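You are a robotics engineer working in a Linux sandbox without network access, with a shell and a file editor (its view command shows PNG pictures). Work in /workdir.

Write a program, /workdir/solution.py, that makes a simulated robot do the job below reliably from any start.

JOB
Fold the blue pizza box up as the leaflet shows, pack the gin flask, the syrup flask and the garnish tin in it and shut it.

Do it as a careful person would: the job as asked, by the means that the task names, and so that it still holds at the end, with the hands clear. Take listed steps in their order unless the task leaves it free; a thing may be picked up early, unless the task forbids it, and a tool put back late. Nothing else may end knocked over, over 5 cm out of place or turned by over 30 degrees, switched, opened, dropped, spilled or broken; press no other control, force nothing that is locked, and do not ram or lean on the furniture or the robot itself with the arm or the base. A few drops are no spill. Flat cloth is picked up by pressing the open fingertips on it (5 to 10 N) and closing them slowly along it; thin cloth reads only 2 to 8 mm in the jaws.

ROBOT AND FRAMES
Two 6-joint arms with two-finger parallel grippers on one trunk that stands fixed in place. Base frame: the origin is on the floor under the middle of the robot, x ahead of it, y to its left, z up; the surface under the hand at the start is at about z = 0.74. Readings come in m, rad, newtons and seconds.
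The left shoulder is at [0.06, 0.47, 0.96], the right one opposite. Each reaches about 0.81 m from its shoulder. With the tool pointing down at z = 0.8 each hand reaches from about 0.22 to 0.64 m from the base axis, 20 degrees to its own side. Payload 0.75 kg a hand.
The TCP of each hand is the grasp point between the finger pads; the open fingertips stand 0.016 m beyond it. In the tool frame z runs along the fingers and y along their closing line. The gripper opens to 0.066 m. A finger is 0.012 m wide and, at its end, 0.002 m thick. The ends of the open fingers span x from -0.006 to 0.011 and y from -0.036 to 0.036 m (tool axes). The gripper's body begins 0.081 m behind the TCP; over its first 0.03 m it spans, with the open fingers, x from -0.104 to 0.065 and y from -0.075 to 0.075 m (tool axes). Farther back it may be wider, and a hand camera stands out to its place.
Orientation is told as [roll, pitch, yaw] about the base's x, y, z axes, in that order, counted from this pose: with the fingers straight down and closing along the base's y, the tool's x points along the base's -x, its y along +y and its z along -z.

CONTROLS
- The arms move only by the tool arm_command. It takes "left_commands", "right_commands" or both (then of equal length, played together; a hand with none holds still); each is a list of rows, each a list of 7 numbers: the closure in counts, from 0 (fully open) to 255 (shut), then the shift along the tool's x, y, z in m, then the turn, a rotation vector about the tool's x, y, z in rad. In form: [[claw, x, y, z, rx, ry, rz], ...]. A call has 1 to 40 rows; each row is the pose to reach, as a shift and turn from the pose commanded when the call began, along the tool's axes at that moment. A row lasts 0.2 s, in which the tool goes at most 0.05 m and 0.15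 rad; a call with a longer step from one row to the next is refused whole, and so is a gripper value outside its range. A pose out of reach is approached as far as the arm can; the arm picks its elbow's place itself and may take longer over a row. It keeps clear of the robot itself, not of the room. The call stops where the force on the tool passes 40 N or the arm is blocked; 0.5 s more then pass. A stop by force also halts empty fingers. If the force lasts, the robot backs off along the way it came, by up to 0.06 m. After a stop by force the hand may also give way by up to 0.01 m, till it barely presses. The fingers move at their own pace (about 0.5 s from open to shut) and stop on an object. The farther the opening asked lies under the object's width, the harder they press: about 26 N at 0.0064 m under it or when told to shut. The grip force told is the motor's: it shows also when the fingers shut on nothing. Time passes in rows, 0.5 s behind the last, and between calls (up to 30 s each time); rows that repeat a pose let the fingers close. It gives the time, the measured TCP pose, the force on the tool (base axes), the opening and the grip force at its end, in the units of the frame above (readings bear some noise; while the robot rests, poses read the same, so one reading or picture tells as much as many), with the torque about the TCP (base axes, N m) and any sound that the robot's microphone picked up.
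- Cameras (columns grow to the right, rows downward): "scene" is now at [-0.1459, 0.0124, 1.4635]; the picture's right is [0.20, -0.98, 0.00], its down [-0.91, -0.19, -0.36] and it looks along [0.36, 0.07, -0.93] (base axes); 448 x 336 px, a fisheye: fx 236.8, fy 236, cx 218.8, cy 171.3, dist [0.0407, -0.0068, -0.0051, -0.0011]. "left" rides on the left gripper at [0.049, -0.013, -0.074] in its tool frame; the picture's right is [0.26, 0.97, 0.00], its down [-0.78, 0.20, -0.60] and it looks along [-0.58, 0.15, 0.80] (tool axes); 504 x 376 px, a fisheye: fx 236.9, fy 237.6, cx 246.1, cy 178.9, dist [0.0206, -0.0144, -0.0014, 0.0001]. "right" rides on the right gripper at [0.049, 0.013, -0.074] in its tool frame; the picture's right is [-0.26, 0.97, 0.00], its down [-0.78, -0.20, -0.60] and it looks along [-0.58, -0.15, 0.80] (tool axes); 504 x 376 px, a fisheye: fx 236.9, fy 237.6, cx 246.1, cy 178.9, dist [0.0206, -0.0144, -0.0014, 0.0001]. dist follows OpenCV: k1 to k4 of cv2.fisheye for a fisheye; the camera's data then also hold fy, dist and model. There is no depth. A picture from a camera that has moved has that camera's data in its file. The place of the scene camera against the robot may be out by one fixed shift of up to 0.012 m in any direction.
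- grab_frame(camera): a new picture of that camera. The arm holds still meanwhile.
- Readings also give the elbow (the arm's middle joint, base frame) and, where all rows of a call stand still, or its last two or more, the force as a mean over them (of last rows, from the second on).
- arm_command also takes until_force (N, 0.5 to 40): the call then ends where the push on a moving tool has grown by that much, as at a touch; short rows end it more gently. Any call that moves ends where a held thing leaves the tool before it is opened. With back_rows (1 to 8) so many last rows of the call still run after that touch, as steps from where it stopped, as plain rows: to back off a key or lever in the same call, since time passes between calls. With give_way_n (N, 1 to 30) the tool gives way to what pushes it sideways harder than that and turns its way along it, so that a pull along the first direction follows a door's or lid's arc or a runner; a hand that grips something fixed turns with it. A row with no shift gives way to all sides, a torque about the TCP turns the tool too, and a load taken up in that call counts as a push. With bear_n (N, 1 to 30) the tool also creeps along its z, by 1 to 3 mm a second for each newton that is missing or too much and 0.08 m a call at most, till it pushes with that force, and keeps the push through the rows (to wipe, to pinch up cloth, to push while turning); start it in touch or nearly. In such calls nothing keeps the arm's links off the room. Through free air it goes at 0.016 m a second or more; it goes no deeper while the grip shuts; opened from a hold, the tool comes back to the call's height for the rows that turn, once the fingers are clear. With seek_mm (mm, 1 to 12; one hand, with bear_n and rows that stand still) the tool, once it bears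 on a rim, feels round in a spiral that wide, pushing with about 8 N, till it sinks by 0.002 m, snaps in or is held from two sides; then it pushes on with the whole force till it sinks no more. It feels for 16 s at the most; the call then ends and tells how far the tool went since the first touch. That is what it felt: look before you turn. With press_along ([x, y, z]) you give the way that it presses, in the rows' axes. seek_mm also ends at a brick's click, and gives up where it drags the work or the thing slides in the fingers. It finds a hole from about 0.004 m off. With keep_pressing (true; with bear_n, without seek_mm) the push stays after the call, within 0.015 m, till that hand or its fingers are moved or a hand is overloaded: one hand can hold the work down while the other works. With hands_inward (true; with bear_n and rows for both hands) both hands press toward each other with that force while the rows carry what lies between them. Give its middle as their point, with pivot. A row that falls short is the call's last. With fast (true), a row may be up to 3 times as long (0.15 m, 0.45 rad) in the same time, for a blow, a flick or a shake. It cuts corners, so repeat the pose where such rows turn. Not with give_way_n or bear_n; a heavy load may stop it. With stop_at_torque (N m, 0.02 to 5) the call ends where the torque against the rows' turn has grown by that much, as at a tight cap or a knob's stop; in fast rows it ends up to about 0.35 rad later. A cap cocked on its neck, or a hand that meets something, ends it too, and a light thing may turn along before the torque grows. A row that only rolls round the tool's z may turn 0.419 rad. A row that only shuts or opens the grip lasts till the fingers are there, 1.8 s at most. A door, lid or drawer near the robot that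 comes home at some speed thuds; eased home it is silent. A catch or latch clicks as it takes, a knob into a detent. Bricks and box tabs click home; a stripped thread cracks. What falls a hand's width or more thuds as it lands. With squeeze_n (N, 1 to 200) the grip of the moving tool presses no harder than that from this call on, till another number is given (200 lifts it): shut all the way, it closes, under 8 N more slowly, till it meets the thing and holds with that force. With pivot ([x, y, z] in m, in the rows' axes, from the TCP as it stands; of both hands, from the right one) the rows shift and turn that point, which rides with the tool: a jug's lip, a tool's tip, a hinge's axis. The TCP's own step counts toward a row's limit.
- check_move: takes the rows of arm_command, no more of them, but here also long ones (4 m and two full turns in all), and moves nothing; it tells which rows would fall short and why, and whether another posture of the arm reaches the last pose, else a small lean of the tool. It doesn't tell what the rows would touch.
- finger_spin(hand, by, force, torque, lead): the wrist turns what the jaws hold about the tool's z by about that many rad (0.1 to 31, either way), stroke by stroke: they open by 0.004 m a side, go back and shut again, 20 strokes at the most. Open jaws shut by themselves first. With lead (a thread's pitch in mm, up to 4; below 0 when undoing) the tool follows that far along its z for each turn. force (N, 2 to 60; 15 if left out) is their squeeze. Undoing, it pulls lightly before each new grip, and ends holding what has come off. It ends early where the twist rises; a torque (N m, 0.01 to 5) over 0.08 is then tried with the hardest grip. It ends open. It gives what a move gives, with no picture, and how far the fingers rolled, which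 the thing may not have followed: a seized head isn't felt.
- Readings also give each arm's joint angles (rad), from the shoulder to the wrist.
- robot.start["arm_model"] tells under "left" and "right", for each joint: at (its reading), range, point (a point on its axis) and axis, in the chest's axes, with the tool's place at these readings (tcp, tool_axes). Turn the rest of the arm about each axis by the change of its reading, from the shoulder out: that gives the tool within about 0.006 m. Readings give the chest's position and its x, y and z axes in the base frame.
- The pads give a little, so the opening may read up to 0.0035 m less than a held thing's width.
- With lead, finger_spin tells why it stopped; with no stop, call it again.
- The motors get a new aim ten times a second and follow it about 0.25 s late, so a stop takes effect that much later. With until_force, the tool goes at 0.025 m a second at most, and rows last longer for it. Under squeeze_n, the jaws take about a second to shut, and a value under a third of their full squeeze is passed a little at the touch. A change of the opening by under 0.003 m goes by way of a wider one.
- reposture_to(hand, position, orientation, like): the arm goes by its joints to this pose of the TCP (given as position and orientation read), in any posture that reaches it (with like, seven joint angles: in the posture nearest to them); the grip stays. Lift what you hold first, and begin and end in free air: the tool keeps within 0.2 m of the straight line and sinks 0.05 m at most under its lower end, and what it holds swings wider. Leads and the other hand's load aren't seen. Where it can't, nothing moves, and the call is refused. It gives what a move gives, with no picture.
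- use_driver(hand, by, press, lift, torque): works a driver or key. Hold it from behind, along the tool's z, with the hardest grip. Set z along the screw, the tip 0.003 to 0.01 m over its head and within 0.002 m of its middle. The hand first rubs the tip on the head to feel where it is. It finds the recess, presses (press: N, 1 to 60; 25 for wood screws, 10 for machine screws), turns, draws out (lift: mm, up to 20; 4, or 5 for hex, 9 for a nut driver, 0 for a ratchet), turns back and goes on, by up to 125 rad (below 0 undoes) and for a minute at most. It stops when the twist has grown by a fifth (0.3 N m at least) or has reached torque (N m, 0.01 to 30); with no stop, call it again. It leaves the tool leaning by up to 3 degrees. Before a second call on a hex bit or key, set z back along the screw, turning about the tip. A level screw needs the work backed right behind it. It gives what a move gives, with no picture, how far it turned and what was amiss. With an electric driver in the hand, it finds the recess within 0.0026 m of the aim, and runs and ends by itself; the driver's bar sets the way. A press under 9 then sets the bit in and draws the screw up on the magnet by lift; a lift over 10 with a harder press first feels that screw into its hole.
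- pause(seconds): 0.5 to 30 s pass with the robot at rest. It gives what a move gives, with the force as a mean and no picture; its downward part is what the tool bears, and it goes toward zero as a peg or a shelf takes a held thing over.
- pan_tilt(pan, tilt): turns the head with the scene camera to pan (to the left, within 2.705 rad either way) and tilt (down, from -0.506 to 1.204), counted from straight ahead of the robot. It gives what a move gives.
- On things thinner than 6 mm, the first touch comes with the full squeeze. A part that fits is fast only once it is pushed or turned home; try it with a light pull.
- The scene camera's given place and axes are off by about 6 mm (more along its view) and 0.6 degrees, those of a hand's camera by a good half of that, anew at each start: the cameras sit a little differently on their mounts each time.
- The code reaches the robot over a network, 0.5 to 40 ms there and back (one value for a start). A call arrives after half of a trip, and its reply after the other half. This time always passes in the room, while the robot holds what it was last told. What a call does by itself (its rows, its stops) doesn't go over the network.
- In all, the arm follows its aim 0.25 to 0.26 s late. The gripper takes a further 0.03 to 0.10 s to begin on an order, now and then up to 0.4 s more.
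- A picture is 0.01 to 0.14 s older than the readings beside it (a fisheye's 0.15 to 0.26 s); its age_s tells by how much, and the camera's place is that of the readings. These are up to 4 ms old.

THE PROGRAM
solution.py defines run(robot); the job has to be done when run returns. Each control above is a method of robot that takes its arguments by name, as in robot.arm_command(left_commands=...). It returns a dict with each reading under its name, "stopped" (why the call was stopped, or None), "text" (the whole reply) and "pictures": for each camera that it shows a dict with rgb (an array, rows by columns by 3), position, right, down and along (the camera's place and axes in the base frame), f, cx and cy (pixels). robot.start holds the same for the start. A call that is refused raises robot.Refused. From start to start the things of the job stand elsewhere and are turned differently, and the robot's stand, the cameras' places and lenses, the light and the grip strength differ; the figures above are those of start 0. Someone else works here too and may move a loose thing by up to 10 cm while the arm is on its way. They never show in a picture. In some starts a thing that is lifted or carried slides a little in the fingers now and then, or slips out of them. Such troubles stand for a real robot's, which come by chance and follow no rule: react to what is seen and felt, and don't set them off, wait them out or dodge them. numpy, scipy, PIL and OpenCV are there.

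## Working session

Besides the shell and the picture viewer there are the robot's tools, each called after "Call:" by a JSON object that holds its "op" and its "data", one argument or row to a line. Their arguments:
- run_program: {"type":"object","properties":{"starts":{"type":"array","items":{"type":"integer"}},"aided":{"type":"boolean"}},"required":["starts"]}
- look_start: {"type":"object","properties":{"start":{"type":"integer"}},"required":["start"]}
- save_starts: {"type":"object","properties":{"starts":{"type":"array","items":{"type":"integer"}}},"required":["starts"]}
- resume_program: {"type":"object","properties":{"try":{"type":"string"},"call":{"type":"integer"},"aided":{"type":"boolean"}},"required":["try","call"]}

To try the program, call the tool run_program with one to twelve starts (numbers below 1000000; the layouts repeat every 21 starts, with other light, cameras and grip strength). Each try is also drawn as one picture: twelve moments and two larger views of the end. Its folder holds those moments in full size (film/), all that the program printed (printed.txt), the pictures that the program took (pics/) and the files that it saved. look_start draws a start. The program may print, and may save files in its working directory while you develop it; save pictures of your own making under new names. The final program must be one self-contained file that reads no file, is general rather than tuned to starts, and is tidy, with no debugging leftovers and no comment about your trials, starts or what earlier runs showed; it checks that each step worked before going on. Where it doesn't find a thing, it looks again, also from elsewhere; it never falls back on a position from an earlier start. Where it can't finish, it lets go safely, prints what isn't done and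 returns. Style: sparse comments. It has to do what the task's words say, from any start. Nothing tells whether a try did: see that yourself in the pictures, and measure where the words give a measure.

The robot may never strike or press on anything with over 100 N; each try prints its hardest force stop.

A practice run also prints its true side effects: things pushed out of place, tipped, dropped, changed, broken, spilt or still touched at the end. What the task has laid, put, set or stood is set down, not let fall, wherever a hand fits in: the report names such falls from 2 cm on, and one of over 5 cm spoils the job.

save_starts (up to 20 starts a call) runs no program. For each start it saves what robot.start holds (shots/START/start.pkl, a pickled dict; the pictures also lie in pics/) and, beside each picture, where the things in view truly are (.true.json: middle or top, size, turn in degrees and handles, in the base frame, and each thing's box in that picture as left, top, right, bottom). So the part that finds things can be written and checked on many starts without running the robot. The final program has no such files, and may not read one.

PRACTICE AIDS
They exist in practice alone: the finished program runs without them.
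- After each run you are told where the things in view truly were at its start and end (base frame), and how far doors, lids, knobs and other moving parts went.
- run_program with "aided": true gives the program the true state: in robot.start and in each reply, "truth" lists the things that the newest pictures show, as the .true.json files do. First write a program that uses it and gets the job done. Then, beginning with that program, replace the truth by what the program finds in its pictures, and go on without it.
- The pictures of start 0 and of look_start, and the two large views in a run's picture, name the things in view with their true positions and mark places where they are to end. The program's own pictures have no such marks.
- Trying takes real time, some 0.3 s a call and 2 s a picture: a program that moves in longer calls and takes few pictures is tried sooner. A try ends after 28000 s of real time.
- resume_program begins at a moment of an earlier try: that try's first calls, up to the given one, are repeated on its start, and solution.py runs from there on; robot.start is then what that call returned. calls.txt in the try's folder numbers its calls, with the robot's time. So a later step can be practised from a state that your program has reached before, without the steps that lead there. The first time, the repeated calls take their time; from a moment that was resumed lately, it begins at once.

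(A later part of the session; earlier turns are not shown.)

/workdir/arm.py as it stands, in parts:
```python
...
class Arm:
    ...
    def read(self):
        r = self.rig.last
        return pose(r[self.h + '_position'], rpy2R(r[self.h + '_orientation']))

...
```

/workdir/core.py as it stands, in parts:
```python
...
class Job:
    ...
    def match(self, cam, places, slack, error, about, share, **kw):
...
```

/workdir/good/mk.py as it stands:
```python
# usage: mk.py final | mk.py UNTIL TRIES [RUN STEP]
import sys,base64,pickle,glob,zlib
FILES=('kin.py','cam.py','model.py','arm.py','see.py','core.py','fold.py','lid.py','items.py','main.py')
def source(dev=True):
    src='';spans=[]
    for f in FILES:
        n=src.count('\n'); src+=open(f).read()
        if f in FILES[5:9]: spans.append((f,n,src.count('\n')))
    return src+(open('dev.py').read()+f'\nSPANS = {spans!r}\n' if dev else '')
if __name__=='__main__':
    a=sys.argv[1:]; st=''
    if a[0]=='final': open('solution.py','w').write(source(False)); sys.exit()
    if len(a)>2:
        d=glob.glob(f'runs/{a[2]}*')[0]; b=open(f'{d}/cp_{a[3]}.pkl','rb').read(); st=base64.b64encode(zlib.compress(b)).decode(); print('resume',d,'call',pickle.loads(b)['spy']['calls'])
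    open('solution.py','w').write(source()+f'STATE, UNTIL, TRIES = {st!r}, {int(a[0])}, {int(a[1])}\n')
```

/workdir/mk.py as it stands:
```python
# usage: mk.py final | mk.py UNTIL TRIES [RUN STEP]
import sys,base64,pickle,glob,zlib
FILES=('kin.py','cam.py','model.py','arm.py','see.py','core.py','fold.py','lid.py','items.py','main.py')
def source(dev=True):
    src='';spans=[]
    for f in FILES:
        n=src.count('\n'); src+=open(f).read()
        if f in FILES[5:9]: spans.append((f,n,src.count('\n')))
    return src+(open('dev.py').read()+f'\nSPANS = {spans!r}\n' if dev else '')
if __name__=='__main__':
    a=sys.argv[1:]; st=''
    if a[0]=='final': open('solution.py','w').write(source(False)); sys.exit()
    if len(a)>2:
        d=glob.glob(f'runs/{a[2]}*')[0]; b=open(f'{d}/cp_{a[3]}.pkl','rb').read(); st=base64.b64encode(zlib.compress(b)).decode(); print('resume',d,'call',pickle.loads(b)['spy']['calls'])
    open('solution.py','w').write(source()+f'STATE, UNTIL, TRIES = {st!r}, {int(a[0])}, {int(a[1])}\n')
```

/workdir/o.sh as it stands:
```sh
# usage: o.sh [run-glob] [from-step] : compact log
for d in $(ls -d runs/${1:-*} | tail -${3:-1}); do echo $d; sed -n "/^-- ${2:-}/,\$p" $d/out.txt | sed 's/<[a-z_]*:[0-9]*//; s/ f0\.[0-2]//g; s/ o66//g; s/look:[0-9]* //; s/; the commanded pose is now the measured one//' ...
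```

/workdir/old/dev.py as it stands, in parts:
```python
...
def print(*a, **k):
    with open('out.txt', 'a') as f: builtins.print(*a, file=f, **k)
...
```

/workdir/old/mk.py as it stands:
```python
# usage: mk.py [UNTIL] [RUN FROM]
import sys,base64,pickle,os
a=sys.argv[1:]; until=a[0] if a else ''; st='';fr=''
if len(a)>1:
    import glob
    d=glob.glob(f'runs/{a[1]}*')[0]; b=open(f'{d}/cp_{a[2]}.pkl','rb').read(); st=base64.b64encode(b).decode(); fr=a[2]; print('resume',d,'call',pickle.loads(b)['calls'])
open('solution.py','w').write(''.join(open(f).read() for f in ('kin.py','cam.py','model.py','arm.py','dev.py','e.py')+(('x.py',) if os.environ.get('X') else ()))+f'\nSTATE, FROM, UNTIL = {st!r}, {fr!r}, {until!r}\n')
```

Call:
{"op": "run_program", "data": {
  "starts": [20,36,39,32],
  "aided": true
}}

```text
start 20: the program ran to its end; ended at 1303 s after 704 calls; force stops 1, the hardest at 40 N; side effects: none; picture: runs/082_start20/film.png
truly, at the start (base frame, m): blue pizza box middle [0.388, -0.287, 0.741], turned -159.0 degrees; gin flask middle [0.371, -0.018, 0.751], turned 178.0 degrees; blue pizza box inside top [0.389, -0.288, 0.743], turned -159.0 degrees; syrup flask middle [0.513, -0.073, 0.751], turned -35.0 degrees; garnish tin middle [0.614, -0.066, 0.752], turned -57.0 degrees; blue pizza box back wall middle [0.432, -0.401, 0.741], turned to -0.0 degrees (shut 90.0, open 0.0); blue pizza box right back ear middle [0.323, -0.442, 0.741], turned to 0.0 degrees (shut 90.0, open 0.0); blue pizza box right side middle [0.279, -0.329, 0.741], turned to 0.0 degrees (shut 90.0, open 0.0); blue pizza box inner wall middle [0.324, -0.119, 0.741], turned to 0.0 degrees (shut 90.0, open 0.0); blue pizza box lid middle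 [0.474, -0.51, 0.741], turned to 0.0 degrees (shut 90.0, open 0.0); blue pizza box left back ear middle [0.541, -0.359, 0.741], turned to 0.0 degrees (shut 90.0, open 0.0); blue pizza box right lid wing middle [0.375, -0.552, 0.741], turned to 0.0 degrees (shut 90.0, open 0.0); blue pizza box wall top middle [0.334, -0.146, 0.741], turned to -0.0 degrees (shut 90.0, open 0.0); blue pizza box left side middle [0.498, -0.245, 0.741], turned to 0.0 degrees (shut 90.0, open 0.0); blue pizza box left front ear middle [0.454, -0.131, 0.741], turned to -0.0 degrees (shut 90.0, open 0.0); blue pizza box front wall middle [0.345, -0.173, 0.741], turned to -0.0 degrees (shut 90.0, open 0.0)
truly, at the end (base frame, m): blue pizza box middle [0.358, -0.03, 0.741], turned -176.0 degrees; blue pizza box inside top [0.359, -0.031, 0.743], turned -176.0 degrees; blue pizza box wall top middle [0.352, 0.064, 0.793], turned to 83.2 degrees (shut 90.0, open 0.0); riser tube middle [0.54, 0.38, 0.831], turned -90.0 degrees; blue pizza box front wall middle [0.352, 0.067, 0.767], turned to 89.5 degrees (shut 90.0, open 0.0); blue pizza box inner wall middle [0.352, 0.06, 0.768], turned to 95.9 degrees (shut 90.0, open 0.0); siphon spout middle [0.542, 0.28, 0.778], turned -90.0 degrees; soda charger middle [0.54, 0.33, 0.778], turned -90.0 degrees; blue pizza box back wall middle [0.365, -0.126, 0.767], turned to 90.5 degrees (shut 90.0, open 0.0)
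truly, parts that move: blue pizza box back wall turns from 90 (shut) to 0 (open) degrees: -0 at the start, -2.7 to 90.6 on the way, 90.5 at the end; blue pizza box right back ear turns from 90 (shut) to 0 (open) degrees: 0 at the start, -76.6 to 154.5 on the way, 91.8 at the end; blue pizza box right side turns from 90 (shut) to 0 (open) degrees: 0 at the start, 0 to 160.5 on the way, 91 at the end; blue pizza box inner wall turns from 90 (shut) to 0 (open) degrees: 0 at the start, 0 to 108.9 on the way, 95.9 at the end; blue pizza box lid turns from 90 (shut) to 0 (open) degrees: 0 at the start, -6.2 to 91.6 on the way, 91.6 at the end; blue pizza box left back ear turns from 90 (shut) to 0 (open) degrees: 0 at the start, -73 to 155.7 on the way, 92.4 at the end; blue pizza box right lid wing turns from 90 (shut) to 0 (open) degrees: 0 at the start, 0 to 121.1 on the way, 88.1 at the end; blue pizza box wall top turns from 90 (shut) to 0 (open) degrees: -0 at the start, -0.1 to 98.6 on the way, 83.2 at the end

start 36: the program ran to its end; ended at 942 s after 503 calls; force stops 0; side effects: none; picture: runs/082_start36/film.png
truly, at the start (base frame, m): blue pizza box middle [0.363, -0.332, 0.741], turned 174.0 degrees; gin flask middle [0.411, 0.114, 0.751], turned 103.0 degrees; blue pizza box inside top [0.363, -0.334, 0.743], turned 174.0 degrees; syrup flask middle [0.588, -0.061, 0.751], turned -165.0 degrees; garnish tin middle [0.412, -0.07, 0.752], turned -99.0 degrees; blue pizza box back wall middle [0.351, -0.454, 0.741], turned to -0.0 degrees (shut 90.0, open 0.0); blue pizza box left side middle [0.48, -0.345, 0.741], turned to 0.0 degrees (shut 90.0, open 0.0); blue pizza box left back ear middle [0.467, -0.466, 0.741], turned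 to 0.0 degrees (shut 90.0, open 0.0); blue pizza box right side middle [0.247, -0.32, 0.741], turned to 0.0 degrees (shut 90.0, open 0.0); blue pizza box right back ear middle [0.234, -0.441, 0.741], turned to 0.0 degrees (shut 90.0, open 0.0); blue pizza box front wall middle [0.376, -0.211, 0.741], turned to -0.0 degrees (shut 90.0, open 0.0); blue pizza box inner wall middle [0.382, -0.154, 0.741], turned to 0.0 degrees (shut 90.0, open 0.0); blue pizza box lid middle [0.338, -0.57, 0.741], turned to 0.0 degrees (shut 90.0, open 0.0); blue pizza box left front ear middle [0.492, -0.223, 0.741], turned to -0.0 degrees (shut 90.0, open 0.0); blue pizza box wall top middle [0.379, -0.182, 0.741], turned to -0.0 degrees (shut 90.0, open 0.0); blue pizza box left lid wing middle [0.445, -0.585, 0.741], turned to 0.0 degrees (shut 90.0, open 0.0)
truly, at the end (base frame, m): blue pizza box middle [0.356, -0.038, 0.741], turned -179.0 degrees; gin flask middle [0.383, -0.026, 0.754], turned -180.0 degrees; blue pizza box inside top [0.356, -0.04, 0.743], turned -179.0 degrees; syrup flask middle [0.321, -0.022, 0.754], turned -179.0 degrees; garnish tin middle [0.273, 0.152, 0.752], turned -119.0 degrees; blue pizza box lid flap middle [0.359, -0.322, 0.881], turned to 94.0 degrees (shut 90.0, open 0.0); blue pizza box right lid wing middle [0.26, -0.252, 0.832], turned to 54.5 degrees (shut 90.0, open 0.0); blue pizza box lid middle [0.358, -0.256, 0.816], turned to -1.7 degrees (shut 90.0, open 0.0); riser tube middle [0.49, 0.43, 0.831], turned -90.0 degrees; blue pizza box left lid wing middle [0.457, -0.249, 0.832], turned to 55.7 degrees (shut 90.0, open 0.0); blue pizza box wall top middle [0.355, 0.055, 0.793], turned to 83.9 degrees (shut 90.0, open 0.0); siphon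 spout middle [0.492, 0.33, 0.778], turned -90.0 degrees; blue pizza box front wall middle [0.355, 0.059, 0.767], turned to 89.5 degrees (shut 90.0, open 0.0); blue pizza box inner wall middle [0.355, 0.052, 0.768], turned to 95.3 degrees (shut 90.0, open 0.0); drying block middle [0.49, 0.38, 0.76], turned -90.0 degrees; blue pizza box right back ear middle [0.294, -0.131, 0.767], turned to 91.8 degrees (shut 90.0, open 0.0)
truly, parts that move: blue pizza box back wall turns from 90 (shut) to 0 (open) degrees: -0 at the start, -2.6 to 89.3 on the way, 32.7 at the end; blue pizza box left side turns from 90 (shut) to 0 (open) degrees: 0 at the start, 0 to 160 on the way, 90.1 at the end; blue pizza box left back ear turns from 90 (shut) to 0 (open) degrees: 0 at the start, -75.2 to 155.3 on the way, 92.4 at the end; blue pizza box right side turns from 90 (shut) to 0 (open) degrees: 0 at the start, 0 to 154.1 on the way, 90 at the end; blue pizza box right back ear turns from 90 (shut) to 0 (open) degrees: 0 at the start, -56.6 to 154.4 on the way, 91.8 at the end; blue pizza box front wall turns from 90 (shut) to 0 (open) degrees: -0 at the start, -4.5 to 90.5 on the way, 89.5 at the end; blue pizza box inner wall turns from 90 (shut) to 0 (open) degrees: 0 at the start, 0 to 107.3 on the way, 95.3 at the end; blue pizza box lid turns from 90 (shut) to 0 (open) degrees: 0 at the start, -2.6 to 11.4 on the way, -1.7 at the end

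start 39: the program ran to its end; ended at 292 s after 181 calls; force stops 0; side effects: none; picture: runs/082_start39/film.png
truly, at the start (base frame, m): blue pizza box middle [0.359, -0.283, 0.741], turned 143.0 degrees; gin flask middle [0.335, -0.041, 0.751], turned 72.0 degrees; blue pizza box inside top [0.358, -0.285, 0.743], turned 143.0 degrees; syrup flask middle [0.375, 0.103, 0.751], turned 160.0 degrees; garnish tin middle [0.591, -0.045, 0.752], turned -87.0 degrees; blue pizza box left side middle [0.452, -0.355, 0.741], turned to 0.0 degrees (shut 90.0, open 0.0); blue pizza box left front ear middle [0.526, -0.258, 0.741], turned to -0.0 degrees (shut 90.0, open 0.0); blue pizza box left back ear middle [0.377, -0.451, 0.741], turned to 0.0 degrees (shut 90.0, open 0.0); leaflet middle [0.721, -0.311, 0.873], turned -97.0 degrees; blue pizza box front wall middle [0.433, -0.186, 0.741], turned to -0.0 degrees (shut 90.0, open 0.0); blue pizza box back wall middle [0.284, -0.38, 0.741], turned to -0.0 degrees (shut 90.0, open 0.0); blue pizza box right front ear middle [0.34, -0.115, 0.741], turned to -0.0 degrees (shut 90.0, open 0.0); blue pizza box wall top middle [0.451, -0.164, 0.741], turned to -0.0 degrees (shut 90.0, open 0.0); blue pizza box inner wall middle [0.468, -0.141, 0.741], turned to -0.0 degrees (shut 90.0, open 0.0); blue pizza box right side middle [0.266, -0.212, 0.741], turned to 0.0 degrees (shut 90.0, open 0.0); blue pizza box left lid wing middle [0.296, -0.541, 0.741], turned to 0.0 degrees (shut 90.0, open 0.0)
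truly, at the end (base frame, m): blue pizza box middle [0.313, -0.134, 0.742], turned 159.0 degrees; gin flask middle [0.27, 0.137, 0.751], turned -59.0 degrees; blue pizza box inside top [0.312, -0.136, 0.743], turned 159.0 degrees; syrup flask middle [0.415, 0.132, 0.751], turned -88.0 degrees; garnish tin middle [0.509, 0.144, 0.752], turned -87.0 degrees; blue pizza box lid middle [0.226, -0.357, 0.741], turned to 0.0 degrees (shut 90.0, open 0.0); blue pizza box lid flap middle [0.185, -0.461, 0.741], turned to 0.0 degrees (shut 90.0, open 0.0); blue pizza box left lid wing middle [0.324, -0.399, 0.742], turned to 0.1 degrees (shut 90.0, open 0.0); riser tube middle [0.49, 0.43, 0.831], turned -90.0 degrees; blue pizza box back wall middle [0.268, -0.248, 0.742], turned to 0.0 degrees (shut 90.0, open 0.0); blue pizza box left back ear middle [0.377, -0.29, 0.742], turned to 0.0 degrees (shut 90.0, open 0.0); siphon spout middle [0.492, 0.33, 0.778], turned -90.0 degrees; blue pizza box right back ear middle [0.16, -0.205, 0.742], turned to 0.1 degrees (shut 90.0, open 0.0); drying block middle [0.49, 0.38, 0.76], turned -90.0 degrees; blue pizza box right front ear middle [0.249, 0.023, 0.742], turned to 0.0 degrees (shut 90.0, open 0.0)
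truly, parts that move: blue pizza box left side turns from 90 (shut) to 0 (open) degrees: 0 at the start, 0 to 0.1 on the way, 0 at the end; blue pizza box left front ear turns from 90 (shut) to 0 (open) degrees: -0 at the start, -0 to -0 on the way, 0 at the end; blue pizza box left back ear turns from 90 (shut) to 0 (open) degrees: 0 at the start, 0 to 0.1 on the way, 0 at the end; blue pizza box front wall turns from 90 (shut) to 0 (open) degrees: -0 at the start, -0.1 to -0 on the way, -0.1 at the end; blue pizza box back wall turns from 90 (shut) to 0 (open) degrees: -0 at the start, -0 to -0 on the way, 0 at the end; blue pizza box right front ear turns from 90 (shut) to 0 (open) degrees: -0 at the start, -0 to -0 on the way, 0 at the end; blue pizza box wall top turns from 90 (shut) to 0 (open) degrees: -0 at the start, -0 to 1.3 on the way, 1.2 at the end; blue pizza box inner wall turns from 90 (shut) to 0 (open) degrees: -0 at the start, -0 to -0 on the way, -0 at the end

start 32: the program ran to its end; ended at 1059 s after 557 calls; force stops 0; side effects: none; picture: runs/082_start32/film.png
truly, at the start (base frame, m): blue pizza box middle [0.444, -0.298, 0.741], turned 177.0 degrees; gin flask middle [0.377, 0.082, 0.751], turned 84.0 degrees; blue pizza box inside top [0.444, -0.3, 0.743], turned 177.0 degrees; syrup flask middle [0.424, -0.012, 0.751], turned -96.0 degrees; garnish tin middle [0.594, 0.079, 0.752], turned 70.0 degrees; blue pizza box right side middle [0.327, -0.292, 0.741], turned to 0.0 degrees (shut 90.0, open 0.0); blue pizza box right front ear middle [0.333, -0.17, 0.741], turned to -0.0 degrees (shut 90.0, open 0.0); blue pizza box inner wall middle [0.453, -0.119, 0.741], turned to 0.0 degrees (shut 90.0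, open 0.0); blue pizza box front wall middle [0.45, -0.176, 0.741], turned to -0.0 degrees (shut 90.0, open 0.0); blue pizza box wall top middle [0.452, -0.147, 0.741], turned to -0.0 degrees (shut 90.0, open 0.0); blue pizza box right back ear middle [0.321, -0.414, 0.741], turned to 0.0 degrees (shut 90.0, open 0.0); blue pizza box back wall middle [0.438, -0.42, 0.741], turned to -0.0 degrees (shut 90.0, open 0.0); blue pizza box left side middle [0.561, -0.304, 0.741], turned to 0.0 degrees (shut 90.0, open 0.0); blue pizza box left front ear middle [0.567, -0.182, 0.741], turned to -0.0 degrees (shut 90.0, open 0.0); blue pizza box left back ear middle [0.555, -0.426, 0.741], turned to 0.0 degrees (shut 90.0, open 0.0); blue pizza box right lid wing middle [0.325, -0.535, 0.741], turned to 0.0 degrees (shut 90.0, open 0.0)
truly, at the end (base frame, m): blue pizza box middle [0.361, -0.037, 0.741], turned 178.0 degrees; blue pizza box inside top [0.361, -0.039, 0.743], turned 178.0 degrees; blue pizza box wall top middle [0.365, 0.056, 0.793], turned to 81.7 degrees (shut 90.0, open 0.0); blue pizza box front wall middle [0.365, 0.059, 0.767], turned to 89.5 degrees (shut 90.0, open 0.0); blue pizza box inner wall middle [0.365, 0.052, 0.768], turned to 97.4 degrees (shut 90.0, open 0.0); blue pizza box back wall middle [0.358, -0.134, 0.767], turned to 90.5 degrees (shut 90.0, open 0.0)
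truly, parts that move: blue pizza box right side turns from 90 (shut) to 0 (open) degrees: 0 at the start, -0.1 to 154.5 on the way, 89.9 at the end; blue pizza box right front ear turns from 90 (shut) to 0 (open) degrees: -0 at the start, -57.4 to 145.7 on the way, 89.6 at the end; blue pizza box inner wall turns from 90 (shut) to 0 (open) degrees: 0 at the start, 0 to 110.2 on the way, 97.4 at the end; blue pizza box front wall turns from 90 (shut) to 0 (open) degrees: -0 at the start, -4.5 to 90.5 on the way, 89.5 at the end; blue pizza box wall top turns from 90 (shut) to 0 (open) degrees: -0 at the start, -0.3 to 98.2 on the way, 81.7 at the end; blue pizza box right back ear turns from 90 (shut) to 0 (open) degrees: 0 at the start, -57.4 to 154.9 on the way, 92 at the end; blue pizza box back wall turns from 90 (shut) to 0 (open) degrees: -0 at the start, -2.6 to 90.6 on the way, 90.5 at the end; blue pizza box left side turns from 90 (shut) to 0 (open) degrees: 0 at the start, 0 to 160.3 on the way, 89.9 at the end
```

```bash
cd /workdir && ls runs | tail -8 && python3 sm.py 082; sh o.sh 082_start36 16 | cut -c1-150; sh o.sh 082_start39 1 | tail -62 | cut -c1-150
```

```text
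080_start10
080_start20
080_start29
080_start35
082_start20
082_start32
082_start36
082_start39
== 082_start20
  1:366,-154,1,0 
   #172 scoop:156<fold_side:184 !stopped in row 2 (right hand): the force on the tool passed its limit at 40 N (the readings are from after the
 2:95 3:18 4:95/93 5:85/86/90/89 6:17 click2 7:90/79/100 8: 9:38/-0.5 10:57 11:55 12:66/36 13:95/39/-0.7 
   #589 FAILED set_down:94<carry:78 the gin flask slipped from the fingers
 14:385,-5,-179,1,14 15:328,-4,-1,0,14 16:359,-81,-120,2,16/385,-5,-179,1,14/328,-4,-1,0,14 17:90/54/89/90 18:357,-31,4,0/92/94 
  -- DONE t 1303 
  END back=90 e--=92 s-=91 inner=96 lid=92 e+-=92 w-=88 top=83 s+=90 e++=90 front=90 e-+=90 w+=88 flap=94
== 082_start32
  1:360,-139,-5,0 2:94 3:18 4:92/89 5:85/87/91/90 6:16 7:90/78/102 click2 8: 9:37/-0.6 10:57 11:56 12:74/33 13:95/37/-2.0 14:400,-17,2,1,14 15:333,-12,179,2,15 16:371,-86,42,0,15/400,0,3,0,14/333,-12,179,2,15 17:91/53/89/88 18:361,-38,-3,0/92/94 
  -- DONE t 1059 
  END s-=90 e-+=90 inner=97 front=90 top=82 e--=92 back=90 s+=90 e++=90 e+-=92 w-=88 lid=92 flap=94 w+=88
== 082_start36
  1:367,-157,-8,0 2:95 
   #135 see #137 look:89<take_wall:83 NO MATCH
   #135 see #137 look:89<take_wall:83 NO MATCH
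   #135 FAILED look:93<take_wall:83 the box is not where it was
 3:18 4:92/90 5:85/85/90/89 6:16 click2 7:90/82/97 8: 9:88/-0.6 10:56 11:55 12:74/36 13:94/34/-1.0 14:383,-26,-180,0,14 15:321,-22,-179,0,14 
   #489 FAILED pack:197 the garnish tin is out of reach
   #494 FAILED pack:197 the garnish tin is out of reach
   #494 FAILED pack:197 the garnish tin is out of reach
   #494 FAILED pack:197 the garnish tin is out of reach
   #494 GAVE UP pack the garnish tin tries
 16:273,152,-119,0,12/383,-26,-180,0,14/321,-22,-179,0,14 
  END back=33 s+=90 e+-=92 s-=90 e--=92 front=90 inner=95 lid=-2 e++=90 top=84 w+=56 e-+=90 w-=54 flap=94
== 082_start39
  
   #179 GAVE UP lay the blank ready tries
 1:313,-134,-22,0 
  END s+=0 e++=0 e+-=0 front=-0 back=0 e-+=0 top=1 inner=-0 s-=0 w+=0 lid=0 w-=-0 e--=0 flap=0
runs/082_start36
-- 16 pack the garnish tin: call 491 t 926
   FAILED pack:197 the garnish tin is out of reach
#492 let_go:126 l[-31 35 101]
#493 let_go:127 l[-31 35 150]
   see #495 watch:101 235/242 odd1 local[2 5 0] world[2 5] -0 flap:95(94)
   items #496 survey:110 gin[5 5 0] syr[4 4 -1] gar[499 -407 0]
   FAILED pack:197 the garnish tin is out of reach
   see #497 watch:101 237/248 odd0 local[2 5 0] world[2 5] -0 
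   items #498 survey:110 gin[5 5 0] syr[4 4 -1] gar[499 -407 0]
   FAILED pack:197 the garnish tin is out of reach
   see #499 watch:101 238/247 odd0 local[2 5 0] world[2 5] -0 
   items #500 survey:110 gin[5 5 0] syr[4 4 -1] gar[499 -407 0]
   FAILED pack:197 the garnish tin is out of reach
   see #501 watch:101 236/243 odd0 local[2 5 0] world[2 5] -0 
   items #502 survey:110 gin[5 5 0] syr[4 4 -1] gar[502 -545 0]
GAVE UP pack the garnish tin tries
END back=33 s+=90 e+-=92 s-=90 e--=92 front=90 inner=95 lid=-2 e++=90 top=84 w+=56 e-+=90 w-=54 flap=94
   items #64 spot:39 gin[-2 -2 -1]
   item gin[-3 -3 -1] z0
#66 carry:60 r[39 287 69]
   items #68 spot:39 gar[-5 6 0]
   item gar[0 7 0] z-4
#69 carry:66 r[35 317 31]
#70 carry:66 r[33 320 33]
#71 carry:66 r[34 319 32]
#72 carry:67 r[40 340 6]
#73 carry:68 r[40 342 7] o46 f28.7
#74 carry:71 r[38 338 38] o46 f29.4 gar=589,-47,-88,1,44
#75 carry:72 r[-189 267 36] o46 f29.2 gar=367,32,-88,1,41
#76 set_down:92 r[-192 272 37] o46 f29.3 gar=368,37,-88,1,42
#77 set_down:95 r[-186 292 8] o46 f28.8 gar=385,50,-88,1,12
#78 set_down:96 r[-186 293 6] o54
#79 set_down:97 r[-194 239 73]
   items #81 spot:39 syr[6 12 18] gin[4 1 29] gar[-3 10 0]
   item gar[-3 9 0] z-0
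#83 carry:60 l[-188 288 86]
   items #85 spot:39 syr[0 0 -2] gar[-3 -2 0]
   item gar[-3 -1 0] z-1
#86 carry:66 l[-182 280 41]
#87 carry:66 l[-181 277 41]
#88 carry:66 l[-180 279 42]
#89 carry:67 l[-181 280 9]
#90 carry:68 l[-181 281 8] o46 f28.7
#91 carry:71 l[-181 282 47] o46 f28.9 gar=385,49,-87,0,51
#92 carry:72 l[-136 435 49] o46 f28.7 gar=513,145,-87,1,53
#93 set_down:92 l[-134 435 45] o46 f29.6 gar=514,143,-87,1,50
#94 set_down:92 l[-139 432 37] o46 f29.0 F[23 -16 -5] gar=509,144,-86,1,42
#95 set_down:92 l[-135 432 43] o46 f29.0 gar=511,142,-86,0,48
#96 set_down:95 l[-139 432 8] o46 f29.6 gar=509,144,-87,1,12
#97 set_down:96 l[-140 431 2] o54
#98 set_down:97 l[-135 433 95]
   items #100 spot:39 gar[-4 -3 0]
   item gar[-2 -1 0] z-1
   see #104 149/155 odd6 local[1 1 -1] world[1 0] 1 
#109 press:28 r[2 -30 3] f0.5
#110 drag:65 r[-19 -2 3] f1.1 box=358,-170,-33,0
#111 drag:68 r[-15 -2 36]
   see #113 watch:101 116/165 odd3 local[4 1 0] world[4 1] -0 
   see #116 166/187 odd7 local[0 0 0] world[1 1] 1 
   see #124 74/73 odd3 local[6 6 -1] world[4 3] 0 
#131 drag:65 l[-20 186 5] r[90 -100 3] f0.6 top=1.3 box=314,-137,-25,0
#132 drag:68 r[89 -98 39]
#133 drag:68 l[-14 185 33]
   see #136 watch:101 107/167 odd2 local[4 1 0] world[4 1] -0 
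   see #139 134/160 odd8 local[-1 0 0] world[0 1] 1 
   see #147 79/78 odd3 local[4 4 1] world[2 2] -0 
#153 drag:65 l[-10 183 5] o65 r[133 -93 3] box=310,-132,-23,0
#154 drag:68 r[133 -90 38]
#155 drag:68 l[-6 181 37]
   see #158 watch:101 104/164 odd1 local[3 1 0] world[3 1] -1 
   see #161 133/158 odd8 local[-1 0 0] world[0 0] 1 
#165 press:27 r[46 -124 3] f0.5
   see #169 80/80 odd3 local[5 3 1] world[3 2] -0 
#175 drag:65 l[-10 183 5] r[126 -94 3] f0.7 box=313,-134,-22,0
#176 drag:68 r[125 -94 38]
#177 drag:68 l[-5 181 37]
   see #180 watch:101 106/166 odd13 local[3 1 0] world[3 1] -0 
GAVE UP lay the blank ready tries
END s+=0 e++=0 e+-=0 front=-0 back=0 e-+=0 top=1 inner=-0 s-=0 w+=0 lid=0 w-=-0 e--=0 flap=0
```

```bash
cd /workdir && sed -n '/^#101 /,/^#133 /p' runs/082_start39/out.txt | cut -c1-140; ls runs | grep -E 'start(18|39|15|36|11)$'; for d in $(ls -d runs/0[67]*start18); do echo $d; grep -E 'drag:' $d/out.txt | grep box= | cut -c1-120; done; cat pv.py
```

```text
#101 park:49<make_room:164 l[-417 382 353] o66 f0.0
#102 press:22<drag:59 r[3 -28 43] o66 f0.1
   see #104 look:89<press:23 149/155 odd6 local[1 1 -1] world[1 0] 1 
#105 press:24<drag:59 r[2 -28 22] o66 f0.0
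#106 press:25<drag:59 r[2 -28 13] o66 f0.1
#107 press:26<drag:59 r[2 -28 6] o66 f0.1
#108 press:27<drag:59 r[2 -30 3] o66 f0.0
#109 press:28<drag:59 r[2 -30 3] o66 f0.5
#110 drag:65 r[-19 -2 3] o66 f1.1 box=358,-170,-33,0
#111 drag:68 r[-15 -2 36] o66 f0.2
#112 park:49<drag:69 r[40 -270 329] o66 f0.1
   see #113 watch:101<drag:70 116/165 odd3 local[4 1 0] world[4 1] -0 
#114 press:22<drag:59 r[2 -115 43] o66 f0.0
   see #116 look:89<press:23 166/187 odd7 local[0 0 0] world[1 1] 1 
#117 press:24<drag:59 r[3 -119 23] o66 f0.1
#118 press:25<drag:59 r[3 -119 14] o66 f0.0
#119 press:26<drag:59 r[3 -119 7] o66 f0.1
#120 press:27<drag:59 r[2 -123 3] o66 f0.0
#121 press:28<drag:59 r[2 -123 3] o66 f0.2
#122 press:22<drag:59 l[-3 174 44] o66 f0.2
   see #124 look:89<press:23 74/73 odd3 local[6 6 -1] world[4 3] 0 
#125 press:24<drag:59 l[2 181 23] o66 f0.0
#126 press:25<drag:59 l[3 180 15] o66 f0.0
#127 press:25<drag:59 l[3 182 13] o66 f0.1
#128 press:26<drag:59 l[2 183 7] o66 f0.1
#129 press:27<drag:59 l[1 183 5] o66 f0.1
#130 press:28<drag:59 l[2 183 6] o66 f0.0
#131 drag:65 l[-20 186 5] o66 f0.1 r[90 -100 3] o66 f0.6 top=1.3 box=314,-137,-25,0
#132 drag:68 r[89 -98 39] o66 f0.0
#133 drag:68 l[-14 185 33] o66 f0.0
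007_start11
007_start15
007_start18
073_start18
074_start18
075_start11
075_start15
082_start36
082_start39
runs/073_start18
#122 drag:65 r[-10 -62 3] o66 f0.1 box=366,-150,-38,0
#160 drag:65 l[-20 182 4] o66 f0.1 r[28 -115 3] o66 f0.5 box=353,-144,-14,0
#162 drag:68 l[-17 183 27] o66 f0.0 box=349,-142,-13,0
runs/074_start18
#134 drag:65 r[-80 77 3] o66 f0.0 box=360,-270,-37,0
#147 drag:65 r[-5 -21 3] o66 f0.1 box=360,-149,-34,0
#168 drag:65 l[-10 181 5] o66 f0.2 r[31 -120 3] o65 f0.1 top=1.3 box=348,-141,-12,0
#170 drag:68 l[-8 178 33] o66 f0.0 box=345,-139,-12,0
# usage: pv.py RUN scale cols call... : logged pictures with fit (yellow) / prior (magenta); suffix n = no overlay
import sys,glob,pickle,zlib
from mk import source
exec(source(False)+open('draw.py').read())
def load(run): return pickle.load(open(glob.glob(f'runs/{run}*/log.pkl')[0],'rb'))
def cam_of(e):
    c=Cam.__new__(Cam); vars(c).update(e['cam']); c.rgb=cv2.imdecode(c.rgb,1); c.view=np.frombuffer(zlib.decompress(c.view),np.uint8).reshape(c.rgb.shape[:2]).astype(np.float32); return c
fr=lambda B,a:{k:B@F for k,F in panel_frames(a).items()}
if __name__=='__main__':
    K=float(sys.argv[2]); ims=[]
    for n in sys.argv[4:]:
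        run,_,n=n.rpartition(':'); L=load(run or sys.argv[1])
        e=[e for e in L if e['call']==int(n.rstrip('n'))][-1]; c=cam_of(e); rot=c.rgb.shape[1]==504
        if n[-1]=='n': im=overlay(c,BOX,None,None,K,n,rot)
        elif 'args' in e:
            A=e['args']; im=overlay(c,BOX,e['fit'] and fr(*e['fit']),None,K,n,rot,None if e['fit'] else fr(A['places'][0],{**A['angles'],**A['options'][0]}))
        else:
            its=dict([e['item']]) if 'item' in e else e['items']; P=[];F={}
            for k,T in its.items():
                for p in (GLASS if 'flask' in k else [Prism(0, DISC, 23, 24, [1] * 14, [24])]): q=Prism.__new__(Prism); vars(q).update(vars(p),part=k); P.append(q); F[k]=T
            im=overlay(c,P,F or None,None,K,n,rot)
        ims.append(im)
    sheet(ims,int(sys.argv[3]))
```

View /workdir/runs/082_start39/film.png

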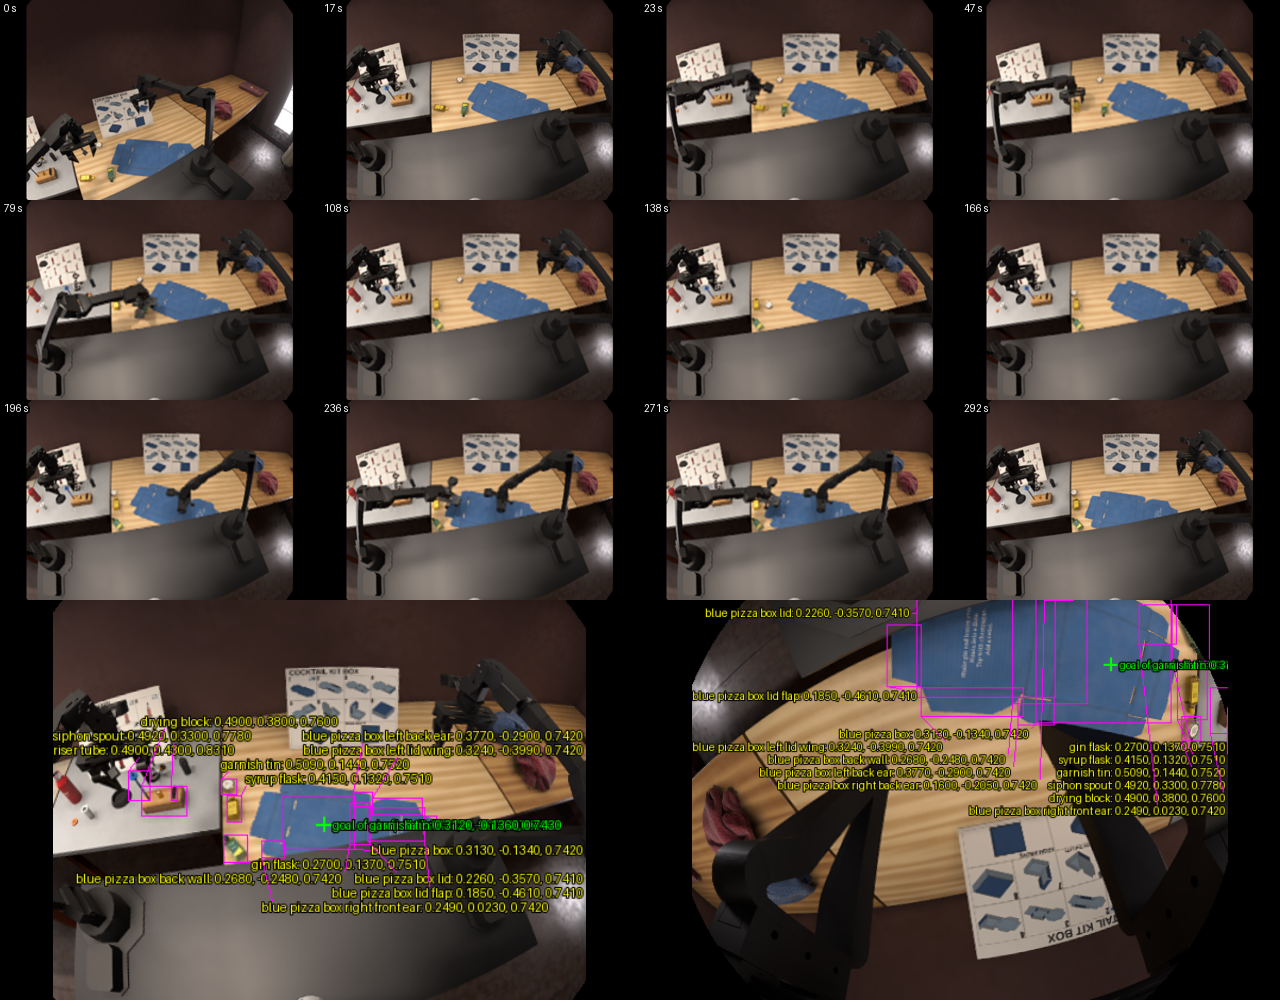

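```bash
cd /workdir && python3 - <<'EOF'
import glob,re
for d in sorted(glob.glob('runs/07[3-9]*')+glob.glob('runs/08*')):
    p={};box=None
    try: L=open(d+'/out.txt').read().split('\n')
    except: continue
    for l in L:
        if l.startswith('#'):
            hs={h:[int(v) for v in x.split()] for h,x in re.findall(r' ([lr])\[([^\]]*)\]',l)}
            b=re.search(r'box=(\S+)',l)
            if 'press' in l and 'drag' in l: p.update(hs)
            elif re.match(r'#\d+ drag:\d+ ',l) and p:
                print(d[5:],box,'->',b and b[1],' '.join('%s%s slip%s'%(h,p[h][:2],[a-c for a,c in zip(hs[h],p[h])]) for h in hs).replace(', ',' ')); p={}
            if b: box=b[1]
EOF
```

```text
073_start14 260,-151,1,0 -> 358,-144,-5,0 l[48 178] slip[2 0 0] r[47 -242] slip[-1 1 0]
073_start18 359,-283,-37,0 -> 366,-150,-38,0 r[1 -71] slip[-11 9 0]
073_start18 366,-150,-38,0 -> 353,-144,-14,0 l[2 182] slip[-22 0 -1] r[1 -120] slip[27 5 0]
073_start3 352,-120,-6,0 -> 362,-136,-6,0 r[-1 -72] slip[1 -3 0]
073_start8 457,-306,-10,0 -> 385,-165,-12,0 r[0 -70] slip[-23 18 -1]
073_start8 385,-165,-12,0 -> 362,-143,-7,0 l[-5 172] slip[-1 1 0] r[-3 -239] slip[6 5 0]
074_start14 260,-151,1,0 -> 350,-143,-8,0 l[46 180] slip[2 3 0] r[41 -122] slip[19 4 1]
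074_start18 359,-283,-37,0 -> 360,-270,-37,0 r[2 -29] slip[-82 106 -1]
074_start18 360,-270,-37,0 -> 360,-149,-34,0 r[2 -30] slip[-7 9 0]
074_start18 360,-149,-34,0 -> 348,-141,-12,0 l[0 180] slip[-10 1 0] r[4 -120] slip[27 0 0]
074_start5 405,-280,-21,0 -> 360,-142,-18,0 r[0 -75] slip[-7 7 0]
074_start5 360,-142,-18,0 -> 344,-135,-11,0 l[-1 172] slip[-9 1 0] r[40 -189] slip[40 8 0]
074_start8 457,-306,-10,0 -> 410,-217,-9,0 r[0 -67] slip[-61 62 -1]
074_start8 410,-217,-9,0 -> 387,-181,-8,0 r[2 -69] slip[-35 35 0]
074_start8 387,-181,-8,0 -> 377,-163,-8,0 r[-2 -68] slip[-15 16 0]
074_start8 377,-163,-8,0 -> 371,-158,-8,0 r[0 -67] slip[-12 11 0]
075_start11 444,-298,-3,0 -> 387,-198,1,0 r[3 -71] slip[-34 58 0]
075_start11 387,-198,1,0 -> 363,-144,-5,0 l[-1 183] slip[-2 4 -1] r[44 -242] slip[-13 3 0]
075_start15 363,-332,-6,0 -> 368,-159,-9,0 r[-1 -68] slip[-5 18 1]
075_start15 368,-159,-9,0 -> 368,-150,-8,0 r[-4 -67] slip[-8 8 0]
075_start2 329,-241,-8,0 -> 348,-187,-8,0 r[-2 -69] slip[7 47 0]
075_start2 348,-187,-8,0 -> 359,-149,-8,0 r[-2 -71] slip[0 8 0]
075_start5 405,-280,-21,0 -> 360,-146,-7,0 l[-45 169] slip[-13 9 -2] r[43 -239] slip[9 15 0]
076_start1 417,-133,17,0 -> 381,-140,3,0 l[7 177] slip[0 0 0] r[42 -240] slip[-54 -4 1]
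076_start1 381,-140,3,0 -> 366,-142,-2,0 l[-1 181] slip[5 -3 0] r[47 -240] slip[-24 -3 1]
076_start2 329,-241,-8,0 -> 362,-148,-10,0 r[0 -69] slip[1 7 0]
076_start4 473,-176,19,0 -> 382,-146,1,0 l[3 177] slip[-4 8 0] r[46 -243] slip[-59 4 1]
076_start5 405,-280,-21,0 -> 368,-144,-7,0 l[-48 169] slip[-17 7 -1] r[41 -239] slip[1 7 0]
077_start2 329,-241,-8,0 -> 352,-176,-9,0 r[-4 -70] slip[6 36 0]
077_start2 352,-176,-9,0 -> 360,-145,-9,0 r[-1 -69] slip[-1 3 -1]
077_start4 473,-176,19,0 -> 385,-147,2,0 l[2 177] slip[-5 9 0] r[47 -240] slip[-65 4 1]
077_start4 383,-144,2,0 -> 366,-137,-3,0 l[1 177] slip[1 -1 0] r[47 -242] slip[-26 -5 1]
077_start4 365,-134,-3,0 -> 357,-140,-4,0 r[2 -73] slip[-1 -1 0]
077_start6 345,-154,29,0 -> 363,-145,2,0 l[40 172] slip[20 0 -2] r[55 -243] slip[-46 0 1]
077_start6 363,-145,2,0 -> 361,-144,-2,0 l[-3 171] slip[9 3 0] r[48 -239] slip[-21 -1 0]
077_start6 362,-141,-3,0 -> 358,-148,-3,0 r[2 -61] slip[0 -1 0]
077_start7 445,-97,13,0 -> 381,-131,0,0 l[-9 159] slip[-4 -4 -1] r[41 -245] slip[-35 -7 0]
077_start7 381,-131,0,0 -> 372,-131,-2,0 l[-9 159] slip[3 -2 1] r[45 -243] slip[-21 -5 1]
077_start7 372,-131,-2,0 -> 368,-132,-3,0 l[-6 159] slip[3 0 0] r[45 -241] slip[-10 -3 1]
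078_start2 329,-241,-8,0 -> 348,-188,-9,0 r[-3 -70] slip[7 50 0]
078_start2 348,-188,-9,0 -> 360,-149,-9,0 r[-3 -70] slip[1 9 0]
078_start6 345,-154,29,0 -> 363,-145,0,0 l[43 172] slip[13 1 -2] r[56 -240] slip[-36 0 1]
078_start7 445,-97,13,0 -> 392,-132,3,0 l[-8 162] slip[-5 -3 0] r[45 -241] slip[-63 -7 2]
078_start7 389,-133,3,0 -> 375,-132,-1,0 l[-3 159] slip[-2 1 0] r[45 -243] slip[-29 -2 1]
078_start7 375,-132,-1,0 -> 370,-131,-2,0 l[-3 158] slip[3 1 1] r[43 -240] slip[-19 -6 0]
078_start7 370,-131,-2,0 -> 359,-140,-2,0 r[-1 -74] slip[-1 0 0]
078_start9 389,-175,-22,0 -> 342,-139,-13,0 l[4 173] slip[-11 2 0] r[41 -183] slip[47 19 1]
079_start10 330,-143,-5,0 -> 354,-142,-5,0 r[-2 -69] slip[10 0 0]
079_start13 391,-181,-14,0 -> 365,-140,-6,0 l[0 168] slip[-9 5 1] r[41 -242] slip[3 7 0]
079_start16 457,-233,0,0 -> 371,-152,-2,0 l[-1 180] slip[-6 10 0] r[47 -240] slip[-33 7 0]
079_start19 441,-203,12,0 -> 370,-143,-2,0 l[-3 172] slip[0 8 -1] r[42 -241] slip[-26 2 1]
080_start10 330,-143,-5,0 -> 350,-142,-5,0 r[-3 -70] slip[15 1 0]
080_start20 388,-287,21,0 -> 367,-161,0,0 l[3 179] slip[5 22 -1] r[41 -238] slip[-30 20 0]
080_start20 366,-158,0,0 -> 362,-140,-3,0 l[4 182] slip[2 0 0] r[41 -245] slip[-10 1 1]
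080_start29 457,-305,-10,0 -> 408,-216,-10,0 r[0 -68] slip[-61 63 -1]
080_start29 408,-216,-10,0 -> 369,-146,-6,0 l[-3 169] slip[-8 7 -1] r[48 -239] slip[-13 7 0]
080_start35 260,-151,1,0 -> 347,-143,-8,0 l[46 179] slip[3 4 0] r[39 -122] slip[24 5 1]
082_start20 388,-287,21,0 -> 366,-157,1,0 l[7 176] slip[8 21 -1] r[40 -240] slip[-33 18 1]
082_start32 444,-298,-3,0 -> 386,-187,1,0 r[0 -71] slip[-31 49 0]
082_start32 386,-187,1,0 -> 361,-143,-5,0 l[3 182] slip[-2 4 0] r[43 -241] slip[-10 1 1]
082_start36 363,-332,-6,0 -> 367,-157,-8,0 r[-1 -69] slip[-4 14 2]
082_start39 359,-283,-37,0 -> 358,-170,-33,0 r[2 -30] slip[-21 28 0]
082_start39 358,-170,-33,0 -> 314,-137,-25,0 l[2 183] slip[-22 3 -1] r[2 -123] slip[88 23 0]
082_start39 314,-137,-25,0 -> 310,-132,-23,0 l[1 182] slip[-11 1 -1] r[46 -124] slip[87 31 0]
082_start39 310,-132,-23,0 -> 313,-134,-22,0 l[2 181] slip[-12 2 -1] r[46 -124] slip[80 30 0]
```

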